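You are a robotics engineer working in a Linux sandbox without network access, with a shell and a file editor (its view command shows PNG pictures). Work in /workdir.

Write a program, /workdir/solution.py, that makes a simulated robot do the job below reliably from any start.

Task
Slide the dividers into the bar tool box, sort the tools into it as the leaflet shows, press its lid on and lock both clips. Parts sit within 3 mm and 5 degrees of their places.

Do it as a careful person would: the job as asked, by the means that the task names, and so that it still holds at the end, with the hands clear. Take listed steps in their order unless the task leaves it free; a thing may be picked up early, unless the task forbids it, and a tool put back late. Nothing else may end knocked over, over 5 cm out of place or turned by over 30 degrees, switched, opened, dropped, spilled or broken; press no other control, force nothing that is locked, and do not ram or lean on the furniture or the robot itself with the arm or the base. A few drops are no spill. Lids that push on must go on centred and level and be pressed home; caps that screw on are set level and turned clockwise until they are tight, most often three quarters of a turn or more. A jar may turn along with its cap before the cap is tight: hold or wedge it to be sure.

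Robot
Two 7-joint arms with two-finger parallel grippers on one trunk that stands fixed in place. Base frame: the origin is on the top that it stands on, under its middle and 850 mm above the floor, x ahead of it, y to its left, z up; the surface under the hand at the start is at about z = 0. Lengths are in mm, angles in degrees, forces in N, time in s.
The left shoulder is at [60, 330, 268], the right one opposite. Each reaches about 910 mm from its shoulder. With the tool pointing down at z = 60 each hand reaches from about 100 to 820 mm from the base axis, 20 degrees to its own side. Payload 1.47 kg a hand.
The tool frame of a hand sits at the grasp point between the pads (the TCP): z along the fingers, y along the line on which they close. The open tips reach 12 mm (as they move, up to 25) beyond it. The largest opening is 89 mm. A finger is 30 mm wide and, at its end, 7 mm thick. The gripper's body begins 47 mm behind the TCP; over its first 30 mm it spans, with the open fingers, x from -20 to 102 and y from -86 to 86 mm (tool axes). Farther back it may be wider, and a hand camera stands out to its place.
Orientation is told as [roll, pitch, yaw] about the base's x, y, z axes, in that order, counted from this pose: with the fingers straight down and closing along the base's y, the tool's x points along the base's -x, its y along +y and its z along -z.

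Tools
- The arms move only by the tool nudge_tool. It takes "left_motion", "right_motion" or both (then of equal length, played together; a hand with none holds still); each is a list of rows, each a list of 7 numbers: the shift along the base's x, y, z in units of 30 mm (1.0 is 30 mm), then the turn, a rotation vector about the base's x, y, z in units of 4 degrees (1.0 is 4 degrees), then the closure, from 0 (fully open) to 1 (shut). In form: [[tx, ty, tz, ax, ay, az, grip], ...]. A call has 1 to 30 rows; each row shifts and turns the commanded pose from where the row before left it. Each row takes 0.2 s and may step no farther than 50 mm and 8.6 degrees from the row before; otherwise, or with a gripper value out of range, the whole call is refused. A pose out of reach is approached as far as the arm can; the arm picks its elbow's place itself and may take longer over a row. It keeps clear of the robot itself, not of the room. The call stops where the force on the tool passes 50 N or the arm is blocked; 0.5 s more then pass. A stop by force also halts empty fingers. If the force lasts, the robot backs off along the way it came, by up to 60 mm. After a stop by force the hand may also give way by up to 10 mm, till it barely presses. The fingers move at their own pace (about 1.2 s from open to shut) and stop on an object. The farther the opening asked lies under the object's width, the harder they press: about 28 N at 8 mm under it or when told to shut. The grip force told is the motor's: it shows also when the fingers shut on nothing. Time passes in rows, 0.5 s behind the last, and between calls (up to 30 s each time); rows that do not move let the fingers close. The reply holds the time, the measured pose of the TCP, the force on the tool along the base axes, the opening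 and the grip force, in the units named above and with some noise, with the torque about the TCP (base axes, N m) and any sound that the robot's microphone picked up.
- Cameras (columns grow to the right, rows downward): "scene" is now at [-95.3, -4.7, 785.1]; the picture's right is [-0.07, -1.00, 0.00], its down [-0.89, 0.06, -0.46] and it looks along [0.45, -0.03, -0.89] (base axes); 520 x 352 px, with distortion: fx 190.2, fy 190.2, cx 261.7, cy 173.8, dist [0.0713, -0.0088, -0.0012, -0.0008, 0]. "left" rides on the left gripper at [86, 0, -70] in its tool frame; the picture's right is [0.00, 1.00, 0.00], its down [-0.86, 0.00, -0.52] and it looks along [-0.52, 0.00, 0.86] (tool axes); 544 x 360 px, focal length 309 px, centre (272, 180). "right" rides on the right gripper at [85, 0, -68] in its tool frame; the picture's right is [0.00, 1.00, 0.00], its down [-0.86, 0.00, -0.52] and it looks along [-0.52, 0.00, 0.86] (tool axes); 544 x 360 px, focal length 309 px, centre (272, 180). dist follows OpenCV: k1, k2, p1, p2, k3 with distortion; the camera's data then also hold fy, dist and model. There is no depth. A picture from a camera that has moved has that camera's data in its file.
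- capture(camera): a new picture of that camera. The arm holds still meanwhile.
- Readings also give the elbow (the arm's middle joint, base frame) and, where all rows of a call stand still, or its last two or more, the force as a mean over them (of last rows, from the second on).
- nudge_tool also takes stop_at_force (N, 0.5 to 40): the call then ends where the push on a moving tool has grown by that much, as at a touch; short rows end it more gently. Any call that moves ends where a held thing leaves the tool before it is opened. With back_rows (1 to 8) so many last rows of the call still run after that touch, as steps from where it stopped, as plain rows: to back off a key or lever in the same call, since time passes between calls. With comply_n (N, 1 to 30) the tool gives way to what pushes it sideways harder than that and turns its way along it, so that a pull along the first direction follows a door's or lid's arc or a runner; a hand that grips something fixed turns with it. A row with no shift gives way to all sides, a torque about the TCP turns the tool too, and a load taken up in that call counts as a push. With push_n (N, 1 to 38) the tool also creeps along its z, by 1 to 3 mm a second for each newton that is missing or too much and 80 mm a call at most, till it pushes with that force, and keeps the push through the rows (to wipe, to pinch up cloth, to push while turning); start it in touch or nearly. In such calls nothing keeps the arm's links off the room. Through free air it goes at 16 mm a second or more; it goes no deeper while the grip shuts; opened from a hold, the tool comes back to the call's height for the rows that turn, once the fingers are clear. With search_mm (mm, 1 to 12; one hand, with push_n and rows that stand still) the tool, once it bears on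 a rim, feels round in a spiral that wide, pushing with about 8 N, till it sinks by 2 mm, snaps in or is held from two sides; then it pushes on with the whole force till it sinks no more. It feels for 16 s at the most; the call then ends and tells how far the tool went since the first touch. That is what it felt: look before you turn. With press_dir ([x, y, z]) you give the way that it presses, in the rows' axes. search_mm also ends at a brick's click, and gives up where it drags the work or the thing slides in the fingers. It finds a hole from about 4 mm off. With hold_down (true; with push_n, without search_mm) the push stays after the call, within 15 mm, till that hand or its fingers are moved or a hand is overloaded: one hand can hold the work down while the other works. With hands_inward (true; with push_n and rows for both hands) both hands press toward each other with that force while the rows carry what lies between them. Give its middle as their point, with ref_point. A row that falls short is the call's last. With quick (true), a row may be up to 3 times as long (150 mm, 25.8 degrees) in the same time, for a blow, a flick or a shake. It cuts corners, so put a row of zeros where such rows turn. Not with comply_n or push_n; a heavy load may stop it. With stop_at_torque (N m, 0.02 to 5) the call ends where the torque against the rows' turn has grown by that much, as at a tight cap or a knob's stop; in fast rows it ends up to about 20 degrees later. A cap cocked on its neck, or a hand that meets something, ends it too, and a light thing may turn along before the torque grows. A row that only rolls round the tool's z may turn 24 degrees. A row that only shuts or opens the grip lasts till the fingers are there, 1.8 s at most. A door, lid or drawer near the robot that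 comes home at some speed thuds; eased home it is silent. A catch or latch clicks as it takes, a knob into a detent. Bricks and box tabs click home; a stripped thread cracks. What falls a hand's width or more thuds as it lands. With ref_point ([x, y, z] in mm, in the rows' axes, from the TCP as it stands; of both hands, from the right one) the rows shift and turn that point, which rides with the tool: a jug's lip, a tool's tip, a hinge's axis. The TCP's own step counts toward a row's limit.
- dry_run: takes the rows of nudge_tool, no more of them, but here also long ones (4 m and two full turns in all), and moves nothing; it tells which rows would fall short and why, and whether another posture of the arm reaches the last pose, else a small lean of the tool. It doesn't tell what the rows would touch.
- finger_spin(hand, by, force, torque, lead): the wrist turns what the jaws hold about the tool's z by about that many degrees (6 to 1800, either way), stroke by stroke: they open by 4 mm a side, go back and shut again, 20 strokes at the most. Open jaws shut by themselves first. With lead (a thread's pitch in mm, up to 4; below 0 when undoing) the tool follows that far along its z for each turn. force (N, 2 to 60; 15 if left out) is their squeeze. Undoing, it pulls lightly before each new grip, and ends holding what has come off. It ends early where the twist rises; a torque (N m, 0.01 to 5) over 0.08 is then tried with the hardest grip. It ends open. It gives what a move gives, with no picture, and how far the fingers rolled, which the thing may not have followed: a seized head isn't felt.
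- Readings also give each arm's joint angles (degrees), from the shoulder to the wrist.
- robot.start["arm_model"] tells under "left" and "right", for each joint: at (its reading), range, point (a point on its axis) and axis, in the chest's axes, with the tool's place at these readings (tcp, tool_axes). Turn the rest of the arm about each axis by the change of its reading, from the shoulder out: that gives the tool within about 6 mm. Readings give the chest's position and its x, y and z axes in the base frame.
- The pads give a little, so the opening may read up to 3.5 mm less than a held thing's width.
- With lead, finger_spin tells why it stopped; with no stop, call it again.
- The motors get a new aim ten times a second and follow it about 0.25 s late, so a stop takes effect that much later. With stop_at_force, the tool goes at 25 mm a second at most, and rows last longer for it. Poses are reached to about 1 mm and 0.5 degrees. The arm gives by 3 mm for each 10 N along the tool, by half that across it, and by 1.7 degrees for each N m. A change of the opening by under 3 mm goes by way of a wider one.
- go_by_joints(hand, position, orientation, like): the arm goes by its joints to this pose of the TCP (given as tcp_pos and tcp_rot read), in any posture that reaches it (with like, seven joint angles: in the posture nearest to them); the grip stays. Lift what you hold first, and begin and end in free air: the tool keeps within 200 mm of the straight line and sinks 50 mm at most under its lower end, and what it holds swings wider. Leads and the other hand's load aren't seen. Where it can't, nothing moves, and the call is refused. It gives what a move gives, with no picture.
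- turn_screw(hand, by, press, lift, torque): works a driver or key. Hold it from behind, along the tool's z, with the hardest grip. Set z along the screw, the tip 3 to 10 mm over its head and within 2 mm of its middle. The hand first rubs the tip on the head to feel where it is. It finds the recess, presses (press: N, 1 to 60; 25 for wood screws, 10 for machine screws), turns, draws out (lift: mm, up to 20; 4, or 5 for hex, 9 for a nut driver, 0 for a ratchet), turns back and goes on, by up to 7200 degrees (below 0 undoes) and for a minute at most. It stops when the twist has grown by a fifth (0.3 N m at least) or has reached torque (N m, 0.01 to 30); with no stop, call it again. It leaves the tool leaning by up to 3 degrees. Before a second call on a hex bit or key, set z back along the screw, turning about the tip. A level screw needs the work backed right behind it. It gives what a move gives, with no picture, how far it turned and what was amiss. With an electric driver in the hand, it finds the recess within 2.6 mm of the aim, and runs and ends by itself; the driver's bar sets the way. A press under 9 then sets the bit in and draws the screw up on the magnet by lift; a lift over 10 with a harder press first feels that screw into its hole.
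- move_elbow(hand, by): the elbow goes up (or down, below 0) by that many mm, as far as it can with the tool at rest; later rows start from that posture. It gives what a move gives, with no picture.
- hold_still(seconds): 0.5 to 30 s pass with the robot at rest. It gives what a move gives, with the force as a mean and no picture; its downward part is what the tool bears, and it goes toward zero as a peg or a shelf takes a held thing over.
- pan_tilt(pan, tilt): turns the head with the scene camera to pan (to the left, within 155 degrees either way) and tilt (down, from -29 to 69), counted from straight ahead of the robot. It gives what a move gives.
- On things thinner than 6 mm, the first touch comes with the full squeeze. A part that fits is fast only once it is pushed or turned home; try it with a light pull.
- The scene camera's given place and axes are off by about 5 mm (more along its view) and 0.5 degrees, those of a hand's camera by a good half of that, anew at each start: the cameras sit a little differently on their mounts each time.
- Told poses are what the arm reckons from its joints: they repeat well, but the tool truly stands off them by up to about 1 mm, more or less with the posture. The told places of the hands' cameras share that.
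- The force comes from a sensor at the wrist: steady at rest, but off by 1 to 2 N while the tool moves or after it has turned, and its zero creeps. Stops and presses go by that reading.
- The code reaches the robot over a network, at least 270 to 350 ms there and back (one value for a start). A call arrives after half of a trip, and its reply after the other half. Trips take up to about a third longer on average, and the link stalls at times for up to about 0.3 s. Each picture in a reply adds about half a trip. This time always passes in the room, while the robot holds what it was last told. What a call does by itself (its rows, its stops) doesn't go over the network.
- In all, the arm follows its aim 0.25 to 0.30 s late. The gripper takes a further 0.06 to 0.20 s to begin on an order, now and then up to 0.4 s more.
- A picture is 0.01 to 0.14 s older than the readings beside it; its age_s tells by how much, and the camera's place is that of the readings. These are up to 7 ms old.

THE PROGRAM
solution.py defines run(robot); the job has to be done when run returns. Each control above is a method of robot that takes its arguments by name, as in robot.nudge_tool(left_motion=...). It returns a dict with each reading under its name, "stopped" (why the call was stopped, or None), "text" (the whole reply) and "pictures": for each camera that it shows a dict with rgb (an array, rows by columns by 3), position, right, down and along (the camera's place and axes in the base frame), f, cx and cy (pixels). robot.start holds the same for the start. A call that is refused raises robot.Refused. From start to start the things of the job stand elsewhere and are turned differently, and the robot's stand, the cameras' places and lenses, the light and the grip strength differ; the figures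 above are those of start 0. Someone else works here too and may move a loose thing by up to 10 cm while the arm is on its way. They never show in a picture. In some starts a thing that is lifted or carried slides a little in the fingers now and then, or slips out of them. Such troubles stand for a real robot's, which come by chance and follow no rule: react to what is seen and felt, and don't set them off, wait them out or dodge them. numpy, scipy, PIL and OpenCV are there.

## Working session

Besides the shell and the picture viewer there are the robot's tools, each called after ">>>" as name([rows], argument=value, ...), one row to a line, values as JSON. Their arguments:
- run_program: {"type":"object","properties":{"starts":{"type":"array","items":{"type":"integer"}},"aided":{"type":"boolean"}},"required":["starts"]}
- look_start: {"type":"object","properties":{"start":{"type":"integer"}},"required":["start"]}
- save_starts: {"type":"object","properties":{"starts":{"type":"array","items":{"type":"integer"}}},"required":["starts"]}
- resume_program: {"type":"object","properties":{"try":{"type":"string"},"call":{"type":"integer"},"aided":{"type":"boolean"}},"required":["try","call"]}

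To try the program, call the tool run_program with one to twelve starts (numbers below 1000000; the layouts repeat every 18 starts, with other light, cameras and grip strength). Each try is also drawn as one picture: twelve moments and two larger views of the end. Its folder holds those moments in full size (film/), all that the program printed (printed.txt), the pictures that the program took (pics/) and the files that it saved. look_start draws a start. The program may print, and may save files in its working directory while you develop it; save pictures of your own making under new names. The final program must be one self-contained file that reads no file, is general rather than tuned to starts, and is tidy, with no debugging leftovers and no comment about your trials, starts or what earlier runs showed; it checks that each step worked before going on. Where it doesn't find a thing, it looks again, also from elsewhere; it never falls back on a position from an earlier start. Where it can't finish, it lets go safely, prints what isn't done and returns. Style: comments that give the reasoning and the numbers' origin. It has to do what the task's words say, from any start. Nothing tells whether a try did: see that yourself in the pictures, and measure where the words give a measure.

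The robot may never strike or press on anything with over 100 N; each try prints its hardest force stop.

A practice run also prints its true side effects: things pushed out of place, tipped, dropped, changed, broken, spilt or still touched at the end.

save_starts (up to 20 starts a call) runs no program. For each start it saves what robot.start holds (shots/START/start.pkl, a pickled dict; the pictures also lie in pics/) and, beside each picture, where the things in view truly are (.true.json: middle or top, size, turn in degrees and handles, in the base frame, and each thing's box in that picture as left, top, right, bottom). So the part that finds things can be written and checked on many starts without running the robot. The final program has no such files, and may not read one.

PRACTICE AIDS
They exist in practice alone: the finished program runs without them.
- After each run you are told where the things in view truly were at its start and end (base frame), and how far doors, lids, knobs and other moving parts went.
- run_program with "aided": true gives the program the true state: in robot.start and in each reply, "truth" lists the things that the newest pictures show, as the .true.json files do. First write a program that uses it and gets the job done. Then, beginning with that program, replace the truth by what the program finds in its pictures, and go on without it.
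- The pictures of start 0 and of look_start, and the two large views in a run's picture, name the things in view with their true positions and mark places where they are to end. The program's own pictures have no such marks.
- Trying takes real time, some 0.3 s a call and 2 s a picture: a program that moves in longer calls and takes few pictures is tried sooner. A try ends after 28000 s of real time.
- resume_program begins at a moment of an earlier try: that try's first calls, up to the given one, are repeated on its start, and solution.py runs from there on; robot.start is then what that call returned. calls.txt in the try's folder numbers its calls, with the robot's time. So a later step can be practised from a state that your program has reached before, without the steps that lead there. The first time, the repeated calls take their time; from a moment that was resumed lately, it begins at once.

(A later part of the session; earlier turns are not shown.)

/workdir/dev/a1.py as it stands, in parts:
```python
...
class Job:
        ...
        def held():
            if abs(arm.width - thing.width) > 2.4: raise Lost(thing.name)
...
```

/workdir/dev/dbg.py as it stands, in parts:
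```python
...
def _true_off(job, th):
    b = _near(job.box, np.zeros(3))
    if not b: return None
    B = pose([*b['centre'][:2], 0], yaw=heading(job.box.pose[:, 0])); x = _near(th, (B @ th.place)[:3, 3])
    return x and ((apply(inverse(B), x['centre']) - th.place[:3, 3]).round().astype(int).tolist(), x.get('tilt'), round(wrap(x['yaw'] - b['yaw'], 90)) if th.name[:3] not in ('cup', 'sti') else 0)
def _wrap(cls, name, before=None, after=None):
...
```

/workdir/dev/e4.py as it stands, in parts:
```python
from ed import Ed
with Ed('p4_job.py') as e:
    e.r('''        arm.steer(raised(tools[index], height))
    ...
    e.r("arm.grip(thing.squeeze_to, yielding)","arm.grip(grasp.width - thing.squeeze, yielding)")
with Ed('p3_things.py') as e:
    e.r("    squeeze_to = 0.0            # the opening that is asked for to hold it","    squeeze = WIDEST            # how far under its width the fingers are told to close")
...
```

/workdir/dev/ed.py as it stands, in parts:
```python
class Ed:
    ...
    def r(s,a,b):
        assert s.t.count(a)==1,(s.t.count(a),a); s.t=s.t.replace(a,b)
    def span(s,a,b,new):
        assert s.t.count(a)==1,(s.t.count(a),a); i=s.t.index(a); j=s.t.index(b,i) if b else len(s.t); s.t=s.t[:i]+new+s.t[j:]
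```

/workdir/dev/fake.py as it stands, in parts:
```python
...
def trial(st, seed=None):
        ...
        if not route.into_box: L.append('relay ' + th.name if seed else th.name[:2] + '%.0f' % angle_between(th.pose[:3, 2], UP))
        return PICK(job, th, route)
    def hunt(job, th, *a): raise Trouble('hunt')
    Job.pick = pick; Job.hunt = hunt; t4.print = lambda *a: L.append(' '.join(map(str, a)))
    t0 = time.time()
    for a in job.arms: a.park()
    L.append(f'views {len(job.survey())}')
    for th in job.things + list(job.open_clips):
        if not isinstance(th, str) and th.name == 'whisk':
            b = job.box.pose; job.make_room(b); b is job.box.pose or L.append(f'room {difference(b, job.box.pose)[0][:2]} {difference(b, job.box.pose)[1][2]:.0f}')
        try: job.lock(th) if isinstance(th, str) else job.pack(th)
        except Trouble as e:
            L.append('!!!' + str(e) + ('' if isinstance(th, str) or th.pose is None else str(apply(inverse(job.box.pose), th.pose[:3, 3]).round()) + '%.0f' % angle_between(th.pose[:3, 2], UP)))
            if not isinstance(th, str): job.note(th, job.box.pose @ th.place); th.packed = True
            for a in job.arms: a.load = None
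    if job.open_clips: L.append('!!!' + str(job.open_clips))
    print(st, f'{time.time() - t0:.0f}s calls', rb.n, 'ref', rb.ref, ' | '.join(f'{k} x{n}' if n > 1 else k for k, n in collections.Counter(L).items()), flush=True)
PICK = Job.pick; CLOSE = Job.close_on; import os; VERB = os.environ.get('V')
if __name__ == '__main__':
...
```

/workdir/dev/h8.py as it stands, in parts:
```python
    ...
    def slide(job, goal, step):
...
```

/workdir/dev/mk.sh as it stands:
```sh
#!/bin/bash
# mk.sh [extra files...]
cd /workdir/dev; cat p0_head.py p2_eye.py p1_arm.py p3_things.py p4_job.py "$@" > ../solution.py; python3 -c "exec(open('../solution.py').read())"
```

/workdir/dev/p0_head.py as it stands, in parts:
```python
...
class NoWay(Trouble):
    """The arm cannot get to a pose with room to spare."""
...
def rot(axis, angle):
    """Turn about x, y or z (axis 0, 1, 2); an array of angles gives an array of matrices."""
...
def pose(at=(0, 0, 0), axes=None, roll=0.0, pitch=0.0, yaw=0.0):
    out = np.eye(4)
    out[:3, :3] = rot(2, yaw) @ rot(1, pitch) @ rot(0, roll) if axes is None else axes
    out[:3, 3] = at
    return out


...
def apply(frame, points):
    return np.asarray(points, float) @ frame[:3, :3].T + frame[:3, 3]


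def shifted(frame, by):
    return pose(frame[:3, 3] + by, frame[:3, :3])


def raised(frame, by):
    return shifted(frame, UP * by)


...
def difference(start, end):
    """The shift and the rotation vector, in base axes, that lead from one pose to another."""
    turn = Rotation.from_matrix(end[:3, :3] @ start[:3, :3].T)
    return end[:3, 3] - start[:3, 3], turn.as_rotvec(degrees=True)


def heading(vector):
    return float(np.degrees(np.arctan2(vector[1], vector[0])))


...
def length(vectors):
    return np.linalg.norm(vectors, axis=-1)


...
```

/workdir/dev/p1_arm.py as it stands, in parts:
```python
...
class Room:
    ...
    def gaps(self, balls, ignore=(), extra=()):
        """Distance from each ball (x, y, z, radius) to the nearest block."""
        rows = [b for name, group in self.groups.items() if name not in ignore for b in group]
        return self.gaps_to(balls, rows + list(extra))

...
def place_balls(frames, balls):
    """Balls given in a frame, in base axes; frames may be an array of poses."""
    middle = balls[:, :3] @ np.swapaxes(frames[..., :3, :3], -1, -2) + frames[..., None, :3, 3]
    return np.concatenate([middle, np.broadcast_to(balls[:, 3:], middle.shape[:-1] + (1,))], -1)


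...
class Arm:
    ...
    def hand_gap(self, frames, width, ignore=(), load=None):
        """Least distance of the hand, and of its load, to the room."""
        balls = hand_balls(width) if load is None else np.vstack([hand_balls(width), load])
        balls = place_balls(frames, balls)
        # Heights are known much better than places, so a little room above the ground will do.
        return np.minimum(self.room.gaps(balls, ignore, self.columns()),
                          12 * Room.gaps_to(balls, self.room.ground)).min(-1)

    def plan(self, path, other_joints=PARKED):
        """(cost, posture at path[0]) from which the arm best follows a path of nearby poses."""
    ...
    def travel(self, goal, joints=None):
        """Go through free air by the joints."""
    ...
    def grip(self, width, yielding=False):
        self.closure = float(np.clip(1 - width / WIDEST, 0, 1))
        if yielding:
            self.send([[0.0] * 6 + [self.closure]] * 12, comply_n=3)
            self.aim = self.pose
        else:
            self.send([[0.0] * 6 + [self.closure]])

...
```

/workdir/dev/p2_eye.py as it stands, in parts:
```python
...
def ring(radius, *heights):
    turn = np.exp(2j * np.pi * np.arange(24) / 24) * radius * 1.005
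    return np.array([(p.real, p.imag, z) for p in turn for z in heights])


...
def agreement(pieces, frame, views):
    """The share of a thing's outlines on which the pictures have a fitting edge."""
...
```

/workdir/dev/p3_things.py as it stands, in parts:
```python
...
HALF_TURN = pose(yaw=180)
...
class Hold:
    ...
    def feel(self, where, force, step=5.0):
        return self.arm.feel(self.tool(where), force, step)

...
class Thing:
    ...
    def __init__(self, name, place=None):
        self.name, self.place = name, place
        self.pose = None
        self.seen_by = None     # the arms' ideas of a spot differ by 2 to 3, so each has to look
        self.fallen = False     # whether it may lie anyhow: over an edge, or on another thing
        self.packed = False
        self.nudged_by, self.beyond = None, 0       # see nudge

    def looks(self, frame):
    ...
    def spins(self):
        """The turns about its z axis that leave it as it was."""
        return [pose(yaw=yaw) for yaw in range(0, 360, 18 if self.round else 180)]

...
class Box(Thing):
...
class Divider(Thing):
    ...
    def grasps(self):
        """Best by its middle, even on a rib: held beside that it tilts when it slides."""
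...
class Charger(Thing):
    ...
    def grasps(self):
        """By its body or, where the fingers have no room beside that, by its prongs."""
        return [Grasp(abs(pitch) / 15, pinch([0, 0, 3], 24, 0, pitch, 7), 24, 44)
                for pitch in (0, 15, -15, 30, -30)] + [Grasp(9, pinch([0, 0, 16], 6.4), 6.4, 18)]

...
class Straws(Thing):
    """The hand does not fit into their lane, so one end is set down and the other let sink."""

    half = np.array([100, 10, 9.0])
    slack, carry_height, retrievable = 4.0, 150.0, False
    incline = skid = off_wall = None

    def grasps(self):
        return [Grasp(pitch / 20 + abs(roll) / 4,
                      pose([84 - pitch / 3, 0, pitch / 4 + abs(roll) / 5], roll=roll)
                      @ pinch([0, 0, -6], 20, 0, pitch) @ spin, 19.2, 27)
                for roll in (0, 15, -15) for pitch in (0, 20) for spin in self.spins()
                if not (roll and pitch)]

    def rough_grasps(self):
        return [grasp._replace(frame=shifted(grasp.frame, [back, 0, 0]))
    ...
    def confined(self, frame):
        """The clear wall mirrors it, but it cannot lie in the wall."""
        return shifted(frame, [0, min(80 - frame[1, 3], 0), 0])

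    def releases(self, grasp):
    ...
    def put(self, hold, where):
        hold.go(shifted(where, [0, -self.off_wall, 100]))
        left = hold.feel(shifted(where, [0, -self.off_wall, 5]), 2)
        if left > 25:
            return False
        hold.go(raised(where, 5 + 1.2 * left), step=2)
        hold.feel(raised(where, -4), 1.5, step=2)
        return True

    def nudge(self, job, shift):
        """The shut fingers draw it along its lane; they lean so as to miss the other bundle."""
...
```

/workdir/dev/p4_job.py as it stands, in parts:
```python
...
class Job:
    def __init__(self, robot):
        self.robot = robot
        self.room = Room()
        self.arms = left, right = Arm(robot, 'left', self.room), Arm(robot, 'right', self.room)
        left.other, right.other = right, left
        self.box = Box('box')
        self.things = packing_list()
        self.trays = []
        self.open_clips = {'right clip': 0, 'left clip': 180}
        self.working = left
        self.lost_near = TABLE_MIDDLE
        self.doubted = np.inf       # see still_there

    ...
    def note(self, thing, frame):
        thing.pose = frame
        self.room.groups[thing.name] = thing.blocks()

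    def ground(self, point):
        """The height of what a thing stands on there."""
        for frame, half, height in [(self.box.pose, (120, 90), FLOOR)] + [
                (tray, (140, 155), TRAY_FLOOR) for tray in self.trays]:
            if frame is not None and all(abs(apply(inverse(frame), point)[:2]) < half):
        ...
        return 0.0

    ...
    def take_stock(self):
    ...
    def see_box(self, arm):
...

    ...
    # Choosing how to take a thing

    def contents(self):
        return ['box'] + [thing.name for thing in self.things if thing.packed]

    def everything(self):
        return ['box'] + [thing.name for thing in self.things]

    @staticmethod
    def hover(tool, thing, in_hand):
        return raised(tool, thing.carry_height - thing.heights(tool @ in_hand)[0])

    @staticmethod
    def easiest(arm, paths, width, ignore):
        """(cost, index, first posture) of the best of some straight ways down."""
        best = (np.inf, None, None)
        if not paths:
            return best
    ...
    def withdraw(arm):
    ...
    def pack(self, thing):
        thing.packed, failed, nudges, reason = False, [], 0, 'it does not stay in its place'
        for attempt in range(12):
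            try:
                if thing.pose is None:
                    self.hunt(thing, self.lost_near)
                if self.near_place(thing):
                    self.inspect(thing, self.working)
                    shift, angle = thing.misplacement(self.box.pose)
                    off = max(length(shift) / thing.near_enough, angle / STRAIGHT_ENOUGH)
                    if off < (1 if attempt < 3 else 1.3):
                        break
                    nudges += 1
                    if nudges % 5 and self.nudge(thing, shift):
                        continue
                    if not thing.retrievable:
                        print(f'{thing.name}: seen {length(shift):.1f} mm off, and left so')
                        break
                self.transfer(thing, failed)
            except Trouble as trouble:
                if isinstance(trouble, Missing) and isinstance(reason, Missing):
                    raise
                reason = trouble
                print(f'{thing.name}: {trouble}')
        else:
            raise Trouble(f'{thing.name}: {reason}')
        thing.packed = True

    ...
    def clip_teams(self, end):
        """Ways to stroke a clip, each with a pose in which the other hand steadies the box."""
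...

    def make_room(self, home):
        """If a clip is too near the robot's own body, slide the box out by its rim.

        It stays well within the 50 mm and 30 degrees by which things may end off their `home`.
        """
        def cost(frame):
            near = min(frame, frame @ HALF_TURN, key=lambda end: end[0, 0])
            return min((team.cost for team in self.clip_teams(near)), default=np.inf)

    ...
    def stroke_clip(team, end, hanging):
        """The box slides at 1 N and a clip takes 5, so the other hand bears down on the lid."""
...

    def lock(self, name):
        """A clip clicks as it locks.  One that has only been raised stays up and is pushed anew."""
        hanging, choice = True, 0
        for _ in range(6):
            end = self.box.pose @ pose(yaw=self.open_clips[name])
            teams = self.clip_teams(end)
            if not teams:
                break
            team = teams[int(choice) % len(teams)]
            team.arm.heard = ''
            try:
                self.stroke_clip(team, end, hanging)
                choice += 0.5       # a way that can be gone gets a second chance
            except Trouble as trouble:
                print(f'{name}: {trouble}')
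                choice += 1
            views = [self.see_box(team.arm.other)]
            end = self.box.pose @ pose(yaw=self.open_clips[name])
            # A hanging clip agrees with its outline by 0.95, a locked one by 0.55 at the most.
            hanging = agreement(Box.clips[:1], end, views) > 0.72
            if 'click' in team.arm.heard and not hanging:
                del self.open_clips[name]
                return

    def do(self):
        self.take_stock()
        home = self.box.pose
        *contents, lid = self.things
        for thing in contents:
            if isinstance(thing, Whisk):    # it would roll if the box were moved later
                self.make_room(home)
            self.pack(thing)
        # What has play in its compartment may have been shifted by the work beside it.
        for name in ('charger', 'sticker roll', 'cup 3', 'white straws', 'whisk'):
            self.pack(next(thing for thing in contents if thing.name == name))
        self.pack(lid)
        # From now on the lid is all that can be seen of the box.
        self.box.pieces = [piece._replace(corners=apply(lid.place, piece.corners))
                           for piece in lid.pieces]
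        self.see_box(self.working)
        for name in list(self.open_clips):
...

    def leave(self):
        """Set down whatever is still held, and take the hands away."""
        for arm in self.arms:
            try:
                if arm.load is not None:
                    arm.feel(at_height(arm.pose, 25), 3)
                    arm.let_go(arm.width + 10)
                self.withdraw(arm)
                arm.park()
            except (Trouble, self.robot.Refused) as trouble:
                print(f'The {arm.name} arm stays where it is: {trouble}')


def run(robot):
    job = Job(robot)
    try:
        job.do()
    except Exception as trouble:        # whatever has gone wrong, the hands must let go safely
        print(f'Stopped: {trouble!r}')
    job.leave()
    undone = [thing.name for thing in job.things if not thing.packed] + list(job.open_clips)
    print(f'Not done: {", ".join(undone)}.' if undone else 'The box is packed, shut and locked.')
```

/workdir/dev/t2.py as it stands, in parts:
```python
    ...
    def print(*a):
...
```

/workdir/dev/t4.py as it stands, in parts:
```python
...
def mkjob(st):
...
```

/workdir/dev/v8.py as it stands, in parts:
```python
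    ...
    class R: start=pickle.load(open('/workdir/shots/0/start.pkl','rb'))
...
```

>>> resume_program(try="041_start86", call=561, aided=true)

```text
start 86: the program ran to its end; ended at 1368 s after 86 calls; force stops 0; side effects: none; picture: runs/044_start86/film.png
truly, at the start (base frame, mm): bar tool box middle [203.0, -126.0, 43.0], turned -177.0 degrees; long divider middle [295.0, 321.0, 34.0], turned 0.0 degrees; cross divider middle [370.0, 281.0, 34.0], turned 0.0 degrees; cross divider middle [220.0, 281.0, 34.0], turned 0.0 degrees; short divider middle [200.0, 241.0, 34.0], turned 0.0 degrees; sticker roll middle [193.0, 158.0, 26.0], turned 34.0 degrees; spare charger middle [392.0, -69.0, 29.0], turned -75.0 degrees; cased whisk middle [27.0, 203.0, 53.0], turned 99.0 degrees; straw bundle middle [293.0, -274.0, 15.0], turned -2.0 degrees; straw bundle middle [278.0, -311.0, 15.0], turned -2.0 degrees; small measuring cup middle [235.0, 390.0, 24.0], turned -37.0 degrees; small measuring cup middle [182.0, 25.0, 24.0], turned -92.0 degrees; small measuring cup middle [427.0, 215.0, 30.0], turned 139.0 degrees; tool box lid middle [279.0, -431.0, 24.0], turned -2.0 degrees; left lid clip middle [341.0, -118.0, 58.0], turned to 149.6 degrees (shut 0.0, open 150.0); tool box leaflet middle [596.0, -122.0, 133.0], turned -90.0 degrees
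truly, at the end (base frame, mm): bar tool box middle [228.0, -91.0, 43.0], turned 161.0 degrees; long divider middle [215.0, -130.0, 32.0], turned -19.0 degrees; cross divider middle [275.0, -79.0, 32.0], turned -108.0 degrees; cross divider middle [197.0, -54.0, 32.0], turned 72.0 degrees; short divider middle [313.0, -92.0, 32.0], turned 161.0 degrees; sticker roll middle [324.0, -60.0, 24.0], turned -70.0 degrees; spare charger middle [302.0, -123.0, 33.0], turned -20.0 degrees; cased whisk middle [156.0, -41.0, 31.0], turned 161.0 degrees; straw bundle middle [209.0, -147.0, 13.0], turned -19.0 degrees; straw bundle middle [202.0, -166.0, 13.0], turned 161.0 degrees; small measuring cup middle [236.0, -68.0, 56.0], turned -56.0 degrees; small measuring cup middle [237.0, -67.0, 28.0], turned -21.0 degrees; small measuring cup middle [237.0, -68.0, 42.0], turned 137.0 degrees; tool box lid middle [228.0, -91.0, 97.0], turned -19.0 degrees; water pitcher lid middle [566.0, 438.0, 288.0], turned -111.0 degrees; right tool tray middle [280.0, -395.0, 5.0], turned -92.0 degrees
truly, parts that move: left lid clip turns from 0 (shut) to 150 (open) degrees: 149.6 at the start, 149.6 to 150 on the way, 150 at the end; right lid clip turns from 0 (shut) to 150 (open) degrees: 149.6 at the start, 149.6 to 150 on the way, 150 at the end
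```

```bash
cd /workdir; d=$(ls -d runs/044*); echo $d; grep "NOTE\|RAISE\|left " $d/log.txt | cut -c1-260 | head -30
```

```text
runs/044_start86
NOTE start [227.7 -91.9] 162.1 {'charger': [0, -1], 'sticker': [0, -2], 'cup 1': [-1, 0], 'cup 2': [-1, 0], 'cup 3': [-1, 2], 'whisk': [0, 2], 'white s': [-1, 0], 'black s': [-1, 1], 'lid': [0, 0]}
NOTE out 3 [298.7 -59.9] 161.8 {'charger': [0, -1], 'sticker': [0, -2], 'cup 1': [-1, 0], 'cup 2': [-1, 0], 'cup 3': [-1, 2], 'whisk': [1, 2], 'white s': [0, 1], 'black s': [-1, 1], 'lid': [0, 0]}
NOTE back 3 [229.  -90.1] 161.9 {'charger': [0, -1], 'sticker': [0, -2], 'cup 1': [-1, 0], 'cup 2': [-1, 0], 'cup 3': [-2, 1], 'whisk': [0, 2], 'white s': [-1, 0], 'black s': [-2, 1], 'lid': [0, 0]}
NOTE out 1.5 [298.  -62.6] 162.2 {'charger': [1, 0], 'sticker': [-1, -2], 'cup 1': [-1, 1], 'cup 2': [-1, 2], 'cup 3': [-1, 2], 'whisk': [1, 2], 'white s': [0, 2], 'black s': [0, 1], 'lid': [0, 0]}
NOTE back 1.5 [227.1 -92. ] 162.0 {'charger': [1, -1], 'sticker': [0, -2], 'cup 1': [-1, 1], 'cup 2': [-1, 1], 'cup 3': [-1, 2], 'whisk': [1, 2], 'white s': [0, 1], 'black s': [0, 1], 'lid': [0, 0]}
NOTE turn [267.9 -62.4] 122.4 {'charger': [0, 0], 'sticker': [-1, -1], 'cup 1': [-1, 1], 'cup 2': [-1, 1], 'cup 3': [-1, 1], 'whisk': [3, 2], 'white s': [0, 0], 'black s': [-1, 1], 'lid': [0, 0]}
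NOTE back [225.4 -89.4] 161.1 {'charger': [1, -2], 'sticker': [0, -2], 'cup 1': [-1, -1], 'cup 2': [-1, 0], 'cup 3': [0, 1], 'whisk': [3, 1], 'white s': [0, 0], 'black s': [0, 0], 'lid': [0, 0]}
Not done: right clip, left clip.
FINAL {'long divider': ([0, 0, 0], 0, 0), 'left cross divider': ([0, -2, 0], 0, 1), 'right cross divider': ([1, 0, 0], 0, 1), 'short divider': ([0, -2, 0], 0, 0), 'charger': ([1, -2, 0], 0, -1), 'sticker roll': ([0, -2, 0], 0, 0), 'cup 1': ([-1, -1, 0], 0, 0),
```

```bash
cd /workdir/dev
cat > judge.py <<'E'
# lines: start | box x y a | long | cross | cross | short | roll | charger | whisk | straw | straw | cup cup cup (x y [a])
import sys,numpy as np
PL={'long':[(0,41.5)],'cross':[(-40.5,-25),(40.5,-25)],'short':[(-81,-25)],'roll':[(-81,-58.25)],'charger':[(-81,8.25)],'whisk':[(81,-25)],'straw':[(0,79.3),(0,58.7)],'cup':[(0,-25)]}
N='long cross cross short roll charger whisk straw straw cup cup cup'.split()
for l in sys.stdin:
    if not l.strip(): continue
    p=[np.array(x.split(),float) for x in l.split('|')]; b=p[1]; a=np.radians(b[2]); R=np.array([[np.cos(a),np.sin(a)],[-np.sin(a),np.cos(a)]])
    o=[];ang=0
    for n,q in zip(N,p[2:]):
        u=R@(q[:2]-b[:2]); e=min((u-x for x in PL[n]),key=np.linalg.norm); o.append((np.linalg.norm(e),n,e))
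        if len(q)>2: ang=max(ang,abs((q[2]-b[2]+45)%90-45))
    o.sort(key=lambda x:-x[0]); print(int(p[0][0]),'angle',ang,' '.join(f'{n} {d:.1f} {e.round(1)}' for d,n,e in o[:3]))
E
python3 judge.py <<'E'
100|291 -193 169|284 -234 -11|336 -175 -101|256 -160 79|376 -183 -12|383 -151|370 -216 169|217 -152 168|278 -252 169|274 -271 169|296 -166|297 -167|296 -167
101|215 -91 -96|256 -95 -96|194 -48 -6|186 -129 -6|199 -9 -96|166 -5|231 -10 84|181 -167 -96|275 -98 85|294 -98 85|191 -89|190 -88|191 -89
102|386 -151 -80|427 -143 100|355 -115 10|368 -195 10|348 -76 100|314 -81|382 -70 -81|376 -235 102|445 -141 99|464 -138 99|362 -156|362 -156|361 -156
103|314 -61 -89|356 -59 -89|287 -21 2|290 -102 2|287 20 -89|255 18|320 20 -88|292 -142 92|373 -60 91|393 -59 91|289 -61|288 -60|288 -61
104|225 -102 -158|242 -140 22|254 -64 -68|179 -95 112|292 -48 -158|279 -17|304 -79 22|141 -109 -158|247 -156 21|254 -175 22|217 -79|217 -78|217 -79
105|333 -27 -88|374 -25 -88|307 12 3|310 -69 3|305 53 -87|271 53|339 53 -87|311 -110 92|393 -24 92|413 -24 92|308 -28|308 -29|308 -27
106|267 -79 -13|275 -38 -13|221 -95 -102|300 -113 -102|182 -86 -13|175 -119|191 -54 167|339 -122 -13|280 -22 -13|284 -1 -12|262 -105|263 -104|263 -103
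107|343 -156 -93|384 -159 87|320 -115 -3|315 -196 -3|322 -74 -93|289 -74|356 -75 87|312 -236 86|400 -160 87|421 -160 -94|318 -155|317 -156|318 -156
108|331 -62 -90|373 -61 -90|306 -21 0|306 -102 0|307 20 89|273 19|340 20 89|306 -143 -90|390 -61 90|410 -63 89|305 -62|305 -61|305 -60
109|245 -97 -4|247 -55 -4|202 -120 -93|283 -125 -94|162 -116 -4|161 -151|166 -83 176|324 -128 -4|249 -37 176|249 -17 -4|243 -123|242 -124|243 -124
E
python3 st.py 40 41
```

```text
100 angle 1.0 cup 2.5 [ 0.2 -2.5] straw 2.3 [1.5 1.7] cup 1.9 [-0.9 -1.7]
101 angle 1.0 whisk 2.1 [-1.9 -0.9] straw 1.8 [0.7 1.7] charger 1.5 [-1.2 -0.8]
102 angle 2.0 charger 2.0 [0.5 1.9] straw 1.2 [0.4 1.1] cup 0.9 [0.8 0.5]
103 angle 1.0 cup 1.8 [-1.5 -1. ] whisk 1.6 [-0.4  1.6] long 1.4 [-1.3  0.5]
104 angle 1.0 cup 1.6 [-1.6 -0.2] long 1.5 [-1.5  0.1] cup 1.4 [-1.2  0.7]
105 angle 1.0 straw 1.6 [-0.9  1.4] roll 1.4 [-1.1 -0.9] charger 1.4 [1.3 0.5]
106 angle 1.0 cup 1.8 [ 1.  -1.5] cup 1.7 [ 1.7 -0.3] cup 1.7 [1.5 0.7]
107 angle 1.0 roll 1.9 [1.9 0. ] straw 1.9 [ 1.  -1.6] whisk 1.8 [ 0.5 -1.8]
108 angle 1.0 cup 2.2 [-2. -1.] short 1.4 [-1.  1.] cup 1.4 [-1. -1.]
109 angle 1.0 cup 2.4 [-1.1 -2.1] cup 2.1 [-0.1 -2.1] straw 1.8 [-1.6  0.8]
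long divider         n=21 mean [-1.3  0.1  0. ] sd [0.6 0.6 0. ] >2.4: []
      meas err n 23 [0.  0.1] mad [0.  0.6] sd [0.8 0.6] max [2.  1.6]
left cross divider   n=21 mean [-0.1 -0.4  0. ] sd [0.6 0.7 0. ] >2.4: []
      meas err n 24 [-0.1  0. ] mad [0.7 1.5] sd [0.7 0.8] max [1.3 2. ]
right cross divider  n=21 mean [-0.4  0.1  0. ] sd [0.5 0.9 0. ] >2.4: []
      meas err n 27 [0.2 0. ] mad [0.7 1.5] sd [0.7 0.9] max [1.7 2. ]
short divider        n=21 mean [-0.2 -0.3  0. ] sd [0.6 0.8 0. ] >2.4: []
      meas err n 24 [0. 0.] mad [0.7 1.1] sd [0.8 1. ] max [2.  3.1]
charger              n=21 mean [-0.4 -0.3  0. ] sd [0.7 1.2 0. ] >2.4: [([-1, -3, 0], '41_start68')]
      meas err n 53 [0.1 0.2] mad [0.6 0.7] sd [0.9 0.9] max [4.4 2.8]
sticker roll         n=21 mean [ 0.2 -0.   0. ] sd [1.  0.9 0. ] >2.4: []
      meas err n 68 [-0.3 -0.1] mad [0.6 0.6] sd [0.6 0.5] max [1.6 1.2]
cup 1                n=21 mean [-0.4 -0.3  0. ] sd [0.7 0.8 0. ] >2.4: [([0, -3, 0], '40_start68')]
      meas err n 33 [ 0.1 -0.1] mad [0.6 0.6] sd [0.6 0.5] max [1.2 1. ]
cup 2                n=21 mean [-0.4 -0.1  0. ] sd [0.8 0.9 0. ] >2.4: [([0, -3, 0], '40_start68')]
      meas err n 28 [ 0.1 -0.3] mad [0.9 0.5] sd [0.8 0.5] max [1.4 1.1]
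cup 3                n=21 mean [-0.4 -0.1  0. ] sd [0.6 1.  0. ] >2.4: [([0, -3, 0], '40_start68')]
      meas err n 56 [-0.1 -0.3] mad [0.7 0.4] sd [0.7 0.5] max [1.4 1.7]
whisk                n=21 mean [-0.3  0.   0. ] sd [1.1 0.7 0. ] >2.4: []
      meas err n 78 [ 0.3 -0.1] mad [0.7 0.6] sd [0.7 0.6] max [1.6 1.6]
white straws         n=21 mean [-0.1  0.1  0. ] sd [1.2 0.6 0. ] >2.4: [([3, 0, 0], '40_start61')]
      meas err n 40 [ 0.  -0.2] mad [0.8 1. ] sd [0.6 1. ] max [1.3 2. ]
black straws         n=21 mean [-0.4  0.1  0. ] sd [1. 1. 0.] >2.4: []
      meas err n 30 [0.1 1.5] mad [0.7 1.6] sd [0.6 2.5] max [ 1.2 11.4]
lid                  n=21 mean [-0.  0.  0.] sd [0.2 0.  0. ] >2.4: []
      meas err n 21 [0. 0.] mad [0. 0.] sd [0. 0.] max [0. 0.]
```

```bash
cd /workdir/dev; cat ed.py; cat > t12.py <<'E'
from t4 import *
for st in range(18):
    job=mkjob(st)
    for a in job.arms: a.width=89
    for th in job.things: th.packed=True; job.note(th,job.box.pose@th.place)
    for e in (0,180):
        E=job.box.pose@pose(yaw=e); t0=time.time()
        c=lambda s: min((t.cost for t in job.clip_teams(shifted(E,s))),default=np.inf)
        c0=c((0,0,0)); dt=time.time()-t0
        print(st,e,E[:2,3],round(heading(E[:,0])),'%.1f'%c0,'%.1fs'%dt, *([np.array([c(rot(2,a)@(f,0,0)) for a in (-90,-45,0,45,90)]) for f in (30,60,90)] if c0>5 else []),flush=True)
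E
python3 t12.py
```

```text
class Ed:
    def __init__(s,f): s.f=f; s.t=open(f).read()
    def __enter__(s): return s
    def __exit__(s,e,*a):
        if e is None: open(s.f,'w').write(s.t)
    def r(s,a,b):
        assert s.t.count(a)==1,(s.t.count(a),a); s.t=s.t.replace(a,b)
    def span(s,a,b,new):
        assert s.t.count(a)==1,(s.t.count(a),a); i=s.t.index(a); j=s.t.index(b,i) if b else len(s.t); s.t=s.t[:i]+new+s.t[j:]
0 0 [333. -66.] -90 2.5 2.5s
0 180 [333. -66.] 90 2.7 2.8s
1 0 [243. -99.] -4 2.7 2.7s
1 180 [243. -99.] 176 14.5 0.7s [18.4  5.8  5.6  5.7 31.8] [26.8  2.9  3.4  3.6 12.5] [ 7.2  4.   2.8  2.8 16.8]
2 0 [ 310. -167.] -84 3.0 1.3s
2 180 [ 310. -167.] 96 2.5 2.5s
3 0 [ 309. -175.] -176 3.8 1.7s
3 180 [ 309. -175.] 4 4.7 3.0s
4 0 [317. -15.] 91 2.6 1.9s
4 180 [317. -15.] -89 2.6 2.0s
5 0 [ 358. -161.] -95 2.5 1.0s
5 180 [ 358. -161.] 85 2.5 2.2s
6 0 [356. -80.] -15 3.8 1.4s
6 180 [356. -80.] 165 2.4 1.1s
7 0 [ 259. -118.] 179 8.6 2.0s [ 6.8  4.5  3.2  5.6 13.3] [ 5.7  3.9  2.8  3.  12.7] [4.9 3.9 2.5 2.5 8.5]
7 180 [ 259. -118.] -1 3.5 4.4s
8 0 [246. -59.] 146 3.9 2.1s
8 180 [246. -59.] -34 2.6 1.8s
9 0 [379. -60.] 18 3.1 2.2s
9 180 [379. -60.] -162 2.3 1.9s
10 0 [ 289. -200.] 170 4.5 1.2s
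10 180 [ 289. -200.] -10 4.8 3.3s
11 0 [217. -91.] -96 3.3 2.4s
11 180 [217. -91.] 84 3.0 4.4s
12 0 [ 394. -154.] -80 2.9 1.6s
12 180 [ 394. -154.] 100 2.4 2.8s
13 0 [318. -60.] -89 2.6 3.0s
13 180 [318. -60.] 91 2.6 3.8s
14 0 [ 203. -126.] -177 71.6 0.9s [27.9 30.1 69.7 41.9 31.6] [14.3 10.7 11.2 16.4 36.3] [15.7  4.6  2.5 12.6 21.8]
14 180 [ 203. -126.] 3 3.7 6.2s
15 0 [333. -34.] -86 2.6 4.2s
15 180 [333. -34.] 94 2.6 3.6s
16 0 [232. -72.] 6 2.9 2.8s
16 180 [232. -72.] -174 15.1 0.7s [47.8 33.2 13.3 14.4 33.9] [30.1  6.2  4.7  5.4 11.2] [12.6  4.4  3.1  3.   inf]
17 0 [ 346. -156.] -93 2.5 1.4s
17 180 [ 346. -156.] 87 2.5 3.2s
```

```bash
cd /workdir; grep -h "INSPECT white\|INSPECT black" runs/04[01]_start*/log.txt | cut -c1-130 | awk '{print}' | sed 's/INSPECT //' | sort | head -80
```

```text
black straws 0.80 0.80 0.80 0.80 [ 3.7  9.4 -0. ] 0.0 true ([4, -2, 0], 0, 0)
black straws 0.83 0.83 0.83 0.83 [-0.4  1.2 -0. ] 0.3 true ([0, 1, 0], 0, 0)
black straws 0.83 0.83 0.83 0.83 [-1.4  1.4 -0. ] 0.3 true ([-1, -1, 0], 0, -1)
black straws 0.84 0.84 0.84 0.84 [ 0.   8.8 -0. ] 0.0 true ([1, -1, 0], 0, 0)
black straws 0.84 0.84 0.84 0.84 [ 5.3  2.2 -0. ] 0.3 true ([6, 0, 0], 0, 0)
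black straws 0.84 0.84 0.84 0.84 [-0.7  3.1 -0. ] 1.2 true ([-1, 0, 0], 0, 0)
black straws 0.85 0.85 0.85 0.85 [ 0.8  0.8 -0. ] 0.9 true ([1, 0, 0], 0, 0)
black straws 0.85 0.85 0.85 0.85 [-1.7  2.2 -0. ] 0.1 true ([-2, 2, 0], 0, 0)
black straws 0.86 0.86 0.86 0.86 [ 1.2  1.9 -0. ] 0.3 true ([1, 0, 0], 0, 0)
black straws 0.86 0.86 0.86 0.86 [-0.8  2.1 -0. ] 0.0 true ([-1, 1, 0], 0, 0)
black straws 0.86 0.86 0.86 0.86 [-1.8  1.7 -0. ] 0.9 true ([-2, 1, 0], 0, 0)
black straws 0.86 0.86 0.86 0.86 [-4.3  1.6 -0. ] 0.3 true ([-5, 1, 0], 0, 1)
black straws 0.87 0.87 0.87 0.87 [ 1.5  1.7 -0. ] 1.6 true ([1, -1, 0], 0, 0)
black straws 0.87 0.87 0.87 0.87 [ 3.8  0.9 -0. ] 0.2 true ([3, 0, 0], 0, -1)
black straws 0.87 0.87 0.87 0.87 [-0.1  1.6 -0. ] 0.1 true ([1, 1, 0], 0, 0)
black straws 0.87 0.87 0.87 0.87 [-1.   2.1 -0. ] 0.3 true ([-1, 2, 0], 0, 0)
black straws 0.88 0.88 0.88 0.88 [ 0.6  2.4 -0. ] 0.0 true ([0, 0, 0], 0, 0)
black straws 0.88 0.88 0.88 0.88 [ 1.6  0.9 -0. ] 0.1 true ([2, 1, 0], 0, -1)
black straws 0.88 0.88 0.88 0.88 [ 1.8  1.4 -0. ] 0.0 true ([2, 1, 0], 0, 0)
black straws 0.88 0.88 0.88 0.88 [-0.3  2.  -0. ] 0.8 true ([0, -1, 0], 0, 0)
black straws 0.88 0.88 0.88 0.88 [-0.4  1.9 -0. ] 0.0 true ([0, 0, 0], 0, 0)
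black straws 0.89 0.89 0.89 0.89 [ 0.1  1.2 -0. ] 1.5 true ([-1, -1, 0], 0, 0)
black straws 0.89 0.89 0.89 0.89 [ 0.5  2.6 -0. ] 0.2 true ([1, 0, 0], 0, 1)
black straws 0.89 0.89 0.89 0.89 [-0.8  2.  -0. ] 0.3 true ([-2, 1, 0], 0, 0)
black straws 0.89 0.89 0.89 0.89 [-0.8  3.  -0. ] 0.2 true ([-1, 0, 0], 0, 0)
black straws 0.90 0.90 0.90 0.90 [ 0.   1.4 -0. ] 0.1 true ([0, 1, 0], 0, 0)
black straws 0.90 0.90 0.90 0.90 [-1.1  1.5 -0. ] 0.1 true ([0, 1, 0], 0, 0)
black straws 0.90 0.90 0.90 0.90 [-1.4  4.7 -0. ] 2.6 true ([-2, 1, 0], 0, 0)
black straws 0.90 0.90 0.90 0.90 [-1.5  2.2 -0. ] 0.1 true ([-2, 0, 0], 0, 0)
black straws 0.92 0.92 0.92 0.92 [ 0.7  1.5 -0. ] 0.4 true ([0, 2, 0], 0, -1)
white straws 0.83 0.83 0.83 0.83 [ 0.4 -2.4 -0. ] 1.8 true ([1, -1, 0], 0, -1)
white straws 0.83 0.83 0.83 0.83 [ 1.2 -0.7 -0. ] 4.7 true ([1, -2, 0], 0, -1)
white straws 0.83 0.83 0.83 0.83 [ 4.4  0.  -0. ] 1.7 true ([5, -1, 0], 0, -1)
white straws 0.84 0.84 0.84 0.84 [ 3.4  0.7 -0. ] 3.1 true ([4, -1, 0], 0, -1)
white straws 0.85 0.85 0.85 0.85 [ 0.1 -3.  -0. ] 1.1 true ([0, -1, 0], 0, 0)
white straws 0.85 0.85 0.85 0.85 [ 0.8  0.7 -0. ] 0.0 true ([0, 0, 0], 0, 0)
white straws 0.85 0.85 0.85 0.85 [ 1.5 -0.5 -0. ] 0.6 true ([1, 0, 0], 0, 0)
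white straws 0.85 0.85 0.85 0.85 [ 1.7 -1.8 -0. ] 1.5 true ([3, -1, 0], 0, 0)
white straws 0.85 0.85 0.85 0.85 [ 2.6 -0.4 -0. ] 4.4 true ([2, 0, 0], 0, 0)
white straws 0.85 0.85 0.85 0.85 [-0.4 -0.9 -0. ] 1.8 true ([-1, -1, 0], 0, 0)
white straws 0.85 0.85 0.85 0.85 [-0.6 -1.1 -0. ] 0.1 true ([0, -1, 0], 0, -1)
white straws 0.85 0.85 0.85 0.85 [-0.9 -2.9 -0. ] 0.3 true ([-1, -1, 0], 0, 1)
white straws 0.85 0.85 0.85 0.85 [-3.2 -0.8 -0. ] 1.1 true ([-3, -1, 0], 0, 0)
white straws 0.86 0.85 0.85 0.85 [-1.8  0.7 -0. ] 0.8 true ([-2, 1, 0], 0, 0)
white straws 0.86 0.86 0.86 0.86 [ 0.7  0.7 -0. ] 0.2 true ([1, 1, 0], 0, 0)
white straws 0.86 0.86 0.86 0.86 [ 4.8 -0.5 -0. ] 1.4 true ([4, -1, 0], 0, 0)
white straws 0.86 0.86 0.86 0.86 [-0.2  0.4  0. ] 0.1 true ([0, -1, 0], 0, 0)
white straws 0.86 0.86 0.86 0.86 [-0.7 -0.1 -0. ] 0.4 true ([0, 1, 0], 0, 0)
white straws 0.87 0.87 0.87 0.87 [ 1.3 -0.9 -0. ] 0.6 true ([1, 0, 0], 0, 0)
white straws 0.87 0.87 0.87 0.87 [ 2.   0.4 -0. ] 0.4 true ([2, 0, 0], 0, 0)
white straws 0.87 0.87 0.87 0.87 [-0.3 -1.1 -0. ] 1.3 true ([0, -3, 0], 0, 2)
white straws 0.87 0.87 0.87 0.87 [-0.4  0.7 -0. ] 1.4 true ([-1, 1, 0], 0, 0)
white straws 0.87 0.87 0.87 0.87 [-3.3  0.7 -0. ] 2.0 true ([-3, 1, 0], 0, 0)
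white straws 0.88 0.88 0.88 0.88 [ 0.5 -1.6 -0. ] 0.1 true ([0, -1, 0], 0, 0)
white straws 0.88 0.88 0.88 0.88 [ 0.9  0.1 -0. ] 0.3 true ([2, 1, 0], 0, -1)
white straws 0.89 0.89 0.89 0.89 [ 0.  -0.6 -0. ] 0.5 true ([-1, -1, 0], 0, -1)
white straws 0.89 0.89 0.89 0.89 [ 0.1 -1.3 -0. ] 0.1 true ([-1, -2, 0], 0, -1)
white straws 0.89 0.89 0.89 0.89 [ 0.9 -1.3 -0. ] 1.2 true ([1, -1, 0], 0, 0)
white straws 0.89 0.89 0.89 0.89 [ 0.9 -1.3 -0. ] 1.5 true ([1, 0, 0], 0, 0)
white straws 0.89 0.89 0.89 0.89 [ 1.1 -0.1 -0. ] 0.6 true ([1, 0, 0], 0, 0)
white straws 0.89 0.89 0.89 0.89 [ 1.7 -1.2 -0. ] 0.3 true ([1, -3, 0], 0, -2)
white straws 0.89 0.89 0.89 0.89 [-0.4  0.4 -0. ] 0.3 true ([-1, 1, 0], 0, 0)
white straws 0.89 0.89 0.89 0.89 [-1.1 -1.2 -0. ] 0.1 true ([-2, 0, 0], 0, 0)
white straws 0.89 0.89 0.89 0.89 [-1.2  0.2 -0. ] 0.3 true ([0, 1, 0], 0, 0)
white straws 0.89 0.89 0.89 0.89 [-1.2  0.3 -0. ] 1.7 true ([-2, 0, 0], 0, 0)
white straws 0.89 0.89 0.89 0.89 [-1.2  0.7 -0. ] 1.2 true ([-1, 0, 0], 0, 0)
white straws 0.89 0.89 0.89 0.89 [-1.2 -0.2 -0. ] 1.6 true ([-1, 0, 0], 0, 1)
white straws 0.90 0.90 0.90 0.90 [ 0.7  0.2 -0. ] 0.9 true ([1, 1, 0], 0, 0)
white straws 0.90 0.90 0.90 0.90 [ 1.3 -0.7 -0. ] 4.8 true ([2, -1, 0], 0, 0)
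white straws 0.91 0.91 0.91 0.91 [-1.3 -0.6 -0. ] 3.7 true ([-2, -2, 0], 0, 0)
```

```bash
cd /workdir/dev; grep -n "def ring" -A6 p2_eye.py; cat > e5.py <<'E'
from ed import Ed
with Ed('p4_job.py') as e:
    e.span("    def make_room(self, home):", "    @staticmethod\n    def stroke_clip", '''    def clip_cost(self, name, shift=0):
        """How hard it is to get at a clip, or would be if the box stood elsewhere."""
        teams = self.clip_teams(shifted(self.box.pose, shift) @ self.open_clips[name])
        return teams[0].cost if teams else np.inf

    def slide_box(self, shift):
        """Slide the shut box by its handle: slowly and with no turn, or the whisk would roll."""
        lid, options = self.things[-1], []
        for arm, spin, grasp in itertools.product(self.arms, lid.spins(), lid.grasps()):
            tool = lid.pose @ spin @ grasp.frame
            path = np.array([raised(tool, 65), tool, shifted(tool, shift)])
            if arm.hand_gap(path, grasp.opening, self.everything()).min() > 10:
                cost, joints = arm.plan(path)
                options.append((cost + grasp.cost, arm, spin, grasp, joints))
        cost, arm, spin, grasp, joints = min(options, key=by_first, default=[np.inf] * 5)
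        if not np.isfinite(cost):
            raise NoWay('no hand can slide the box')
        self.see_box(arm)
        origin, tool = self.box.pose, lid.pose @ spin @ grasp.frame
        arm.grip(grasp.opening)
        arm.travel(raised(tool, 65), joints)
        try:
            if arm.feel(tool, 3) < 3:
                arm.grip(0)
                if abs(arm.width - grasp.width) < 2.5:
                    arm.feel(shifted(tool, shift), 6, step=3)
                    done = difference(tool, arm.pose)[0] * (1, 1, 0)
                    self.slid += done
                    self.note(self.box, shifted(origin, done))
        finally:
            arm.grip(grasp.opening)
            self.withdraw(arm)
        self.see_box(arm)

    def make_room(self, name):
        """Slide the box just so far that a clip is handy; tells whether that has been tried."""
        def room(shift):
            frames = np.linspace(self.box.pose, shifted(self.box.pose, shift), 5)
            balls = place_balls(frames, Box.footprint)
            return self.room.gaps(balls, self.everything(), self.room.ground[1:]).min()

        options = [(self.clip_cost(name), None)]
        for far in (45, 70, 95, 120):
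            if min(options, key=by_first)[0] > 5:
                options += [(self.clip_cost(name, shift), shift) for shift in ring(far, 0)[::3]
                            if room(shift) > min(8, room(0) - 1)]
        shift = min(options, key=by_first)[1]
        if shift is not None:
            self.slide_box(shift)
        return shift is not None

''')
    e.span("    def lock(self, name):", "    def leave(self):", '''    def lock(self, name):
        """A clip clicks as it locks.  One that has only been raised stays up and is pushed anew."""
        hanging, choice, clicked = True, 0, False
        for _ in range(8):
            end = self.box.pose @ self.open_clips[name]
            teams = self.clip_teams(end)
            try:
                # Between the mast and a column there may be no room for a hand.
                if (not teams or teams[0].cost + 2 * choice > 10) and self.make_room(name):
                    choice = 0
                    continue
                if not teams:
                    return
                team = teams[int(choice) % len(teams)]
                team.arm.heard, self.working = '', team.arm.other
                try:
                    self.stroke_clip(team, end, hanging)
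                finally:
                    clicked = 'click' in team.arm.heard
                choice += 0.5       # a way that can be gone gets a second chance
            except Trouble as trouble:
                print(f'{name}: {trouble}')
                choice += 1
            views = [self.see_box(self.working)]
            # A hanging clip agrees with its outline by 0.95, a locked one by 0.55 at the most.
            hanging = agreement(Box.clips[:1], self.box.pose @ self.open_clips[name], views) > 0.72
            if clicked and not hanging:
                del self.open_clips[name]
                return

    def do(self):
        self.take_stock()
        *contents, lid = self.things
        for thing in contents:
            self.pack(thing)
        # What has play in its compartment may have been shifted by the work beside it.
        for name in ('charger', 'sticker roll', 'cup 3', 'white straws', 'whisk'):
            self.pack(next(thing for thing in contents if thing.name == name))
        self.pack(lid)
        # From now on the lid is all that can be seen of the box.
        self.box.pieces = [piece._replace(corners=apply(lid.place, piece.corners))
                           for piece in lid.pieces]
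        self.see_box(self.working)
        for name in sorted(self.open_clips, key=self.clip_cost):
            self.lock(name)
        for _ in range(3):
            if length(self.slid) > 15:
                self.slide_box(-self.slid)

''')
    e.r("self.open_clips = {'right clip': 0, 'left clip': 180}", "self.open_clips = {'right clip': pose(), 'left clip': HALF_TURN}\n        self.slid = np.zeros(3)     # how far the box has been slid from where it stood")
E
python3 e5.py; grep -n "make_room\|open_clips" *.py | grep -v "^e[0-9]\|^p4\|dbg_old" | cut -c1-200
```

```text
16:def ring(radius, *heights):
17-    turn = np.exp(2j * np.pi * np.arange(24) / 24) * radius * 1.005
18-    return np.array([(p.real, p.imag, z) for p in turn for z in heights])
19-
20-
21-def slab(xs, ys, zs, bevel=0.0):
22-    """The corners of a cuboid; a single number stands for plus and minus that much."""
dbg.py:82:_wrap(Job, 'make_room', lambda j, h: setattr(SPY, 'b0', j.box.pose), lambda r, j, h: j.box.pose is SPY.b0 or print('NOTE room', *difference(SPY.b0, j.box.pose))); _wrap(Job, 'pick', None, _p
fake.py:77:    for th in job.things + list(job.open_clips):
fake.py:79:            b = job.box.pose; job.make_room(b); b is job.box.pose or L.append(f'room {difference(b, job.box.pose)[0][:2]} {difference(b, job.box.pose)[1][2]:.0f}')
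fake.py:85:    if job.open_clips: L.append('!!!' + str(job.open_clips))
h2.py:6:        first = 'right clip' in job.open_clips and abs(end[:3, 0] @ job.box.pose[:3, 0] - 1) < .1
```

```bash
cd /workdir/dev; cat > e6.py <<'E'
from ed import Ed
with Ed('p4_job.py') as e:
    e.r("""        hanging, choice, clicked = True, 0, False
        for _ in range(8):
            end = self.box.pose @ self.open_clips[name]
            teams = self.clip_teams(end)
""", """        hanging, choice, (left, right) = True, 0, self.arms
        for _ in range(8):
            end = self.box.pose @ self.open_clips[name]
            teams, left.heard, right.heard = self.clip_teams(end), '', ''
""")
    e.r("""                team.arm.heard, self.working = '', team.arm.other
                try:
                    self.stroke_clip(team, end, hanging)
                finally:
                    clicked = 'click' in team.arm.heard
""", """                self.working = team.arm.other
                self.stroke_clip(team, end, hanging)
""")
    e.r("if clicked and not hanging:", "if 'click' in left.heard + right.heard and not hanging:")
    e.r("""                    if not thing.retrievable:
                        print(f'{thing.name}: seen {length(shift):.1f} mm off, and left so')
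                        break
""", """                    if not thing.retrievable:
                        thing.amiss = length(shift) > 3 or angle > 5
                        break
""")
    e.r("""        thing.packed, failed, nudges, reason = False, [], 0, 'it does not stay in its place'
""", """        thing.packed = thing.amiss = False
        failed, nudges, reason = [], 0, 'it does not stay in its place'
""")
    e.span("    undone = [thing.name", None, """    undone = [thing.name for thing in job.things if thing.amiss or not thing.packed]
    undone += [*job.open_clips] + ['sliding the box back'] * int(length(job.slid) > 40)
    print(f'Not done: {", ".join(undone)}.' if undone else 'The box is packed, shut and locked.')
""")
with Ed('p3_things.py') as e:
    e.r("""        self.packed = False
""", """        self.packed = False
        self.amiss = False      # whether it had to be left in the box although it is off its place
""")
    e.r('''        """The clear wall mirrors it, but it cannot lie in the wall."""
        return shifted(frame, [0, min(80 - frame[1, 3], 0), 0])
''', '''        """The clear wall mirrors it, so sideways a picture tells less than the hand has felt."""
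        if self.bedded:
            return shifted(self.place, [frame[0, 3], 0, 0])
        return shifted(frame, [0, min(80 - frame[1, 3], 0), 0])
''')
    e.r("""    incline = skid = off_wall = None
""", """    incline = skid = off_wall = None
    bedded = False              # whether it has been felt to go down into its side of the lane
""")
    e.r("""        hold.feel(raised(where, -4), 1.5, step=2)
        return True
""", """        hold.feel(raised(where, -4), 1.5, step=2)
        self.bedded = True
        return True
""")
with Ed('dbg.py') as e:
    e.r("""_wrap(Job, 'make_room', lambda j, h: setattr(SPY, 'b0', j.box.pose), lambda r, j, h: j.box.pose is SPY.b0 or print('NOTE room', *difference(SPY.b0, j.box.pose)))""", """_wrap(Job, 'slide_box', None, lambda r, j, s: print('NOTE slid', s, j.slid, {t.name[:3]: (_true_off(j, t) or [[]])[0][:2] for t in j.things[8:10]}))""")
with Ed('fake.py') as e:
    e.span("        if not isinstance(th, str) and th.name == 'whisk':", "        try: job.lock", "")
    e.r("    if job.open_clips: L.append", "    if length(job.slid) > 15: job.slide_box(-job.slid)\n    if job.open_clips: L.append")
    e.r("    for th in job.things + list(job.open_clips):", """    def slide(shift):
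        L.append(f'slide {shift[:2]}')
        for h in rb.held: rb.held[h] = 14
        SLIDE(job, shift)
        for h in rb.held: rb.held[h] = 0
    job.slide_box = slide
    for th in itertools.chain(job.things, (n for _ in [0] for n in sorted(job.open_clips, key=job.clip_cost))):""")
    e.r("PICK = Job.pick;", "PICK = Job.pick; SLIDE = Job.slide_box;")
E
python3 e6.py; awk 'length>100 {print FILENAME": "FNR}' p?_*.py; (timeout 560 python3 fake.py 1 14 8 2>&1 | uniq | cut -c1-400 | tail -20) & (timeout 560 python3 fake.py 7 16 10 2>&1 | uniq | cut -c1-400 | tail -20); wait
```

```text
1 39s calls 315 ref 0 views 10 | slide [32. 32.] | slide [-32. -32.]
14 56s calls 338 ref 0 views 10 | slide [95.5  0. ] | slide [-95.5   0. ]
8 30s calls 297 ref 0 views 10 | right clip: the right arm finds no clear way to [151.  80. 153.]
7 38s calls 313 ref 0 views 10
16 52s calls 327 ref 0 views 10 | slide [49.7 49.7] | slide [-49.7 -49.7]
10 41s calls 303 ref 0 views 10
```

```bash
cd /workdir/dev; bash mk.sh dbg.py
```

```text
(no output)
```

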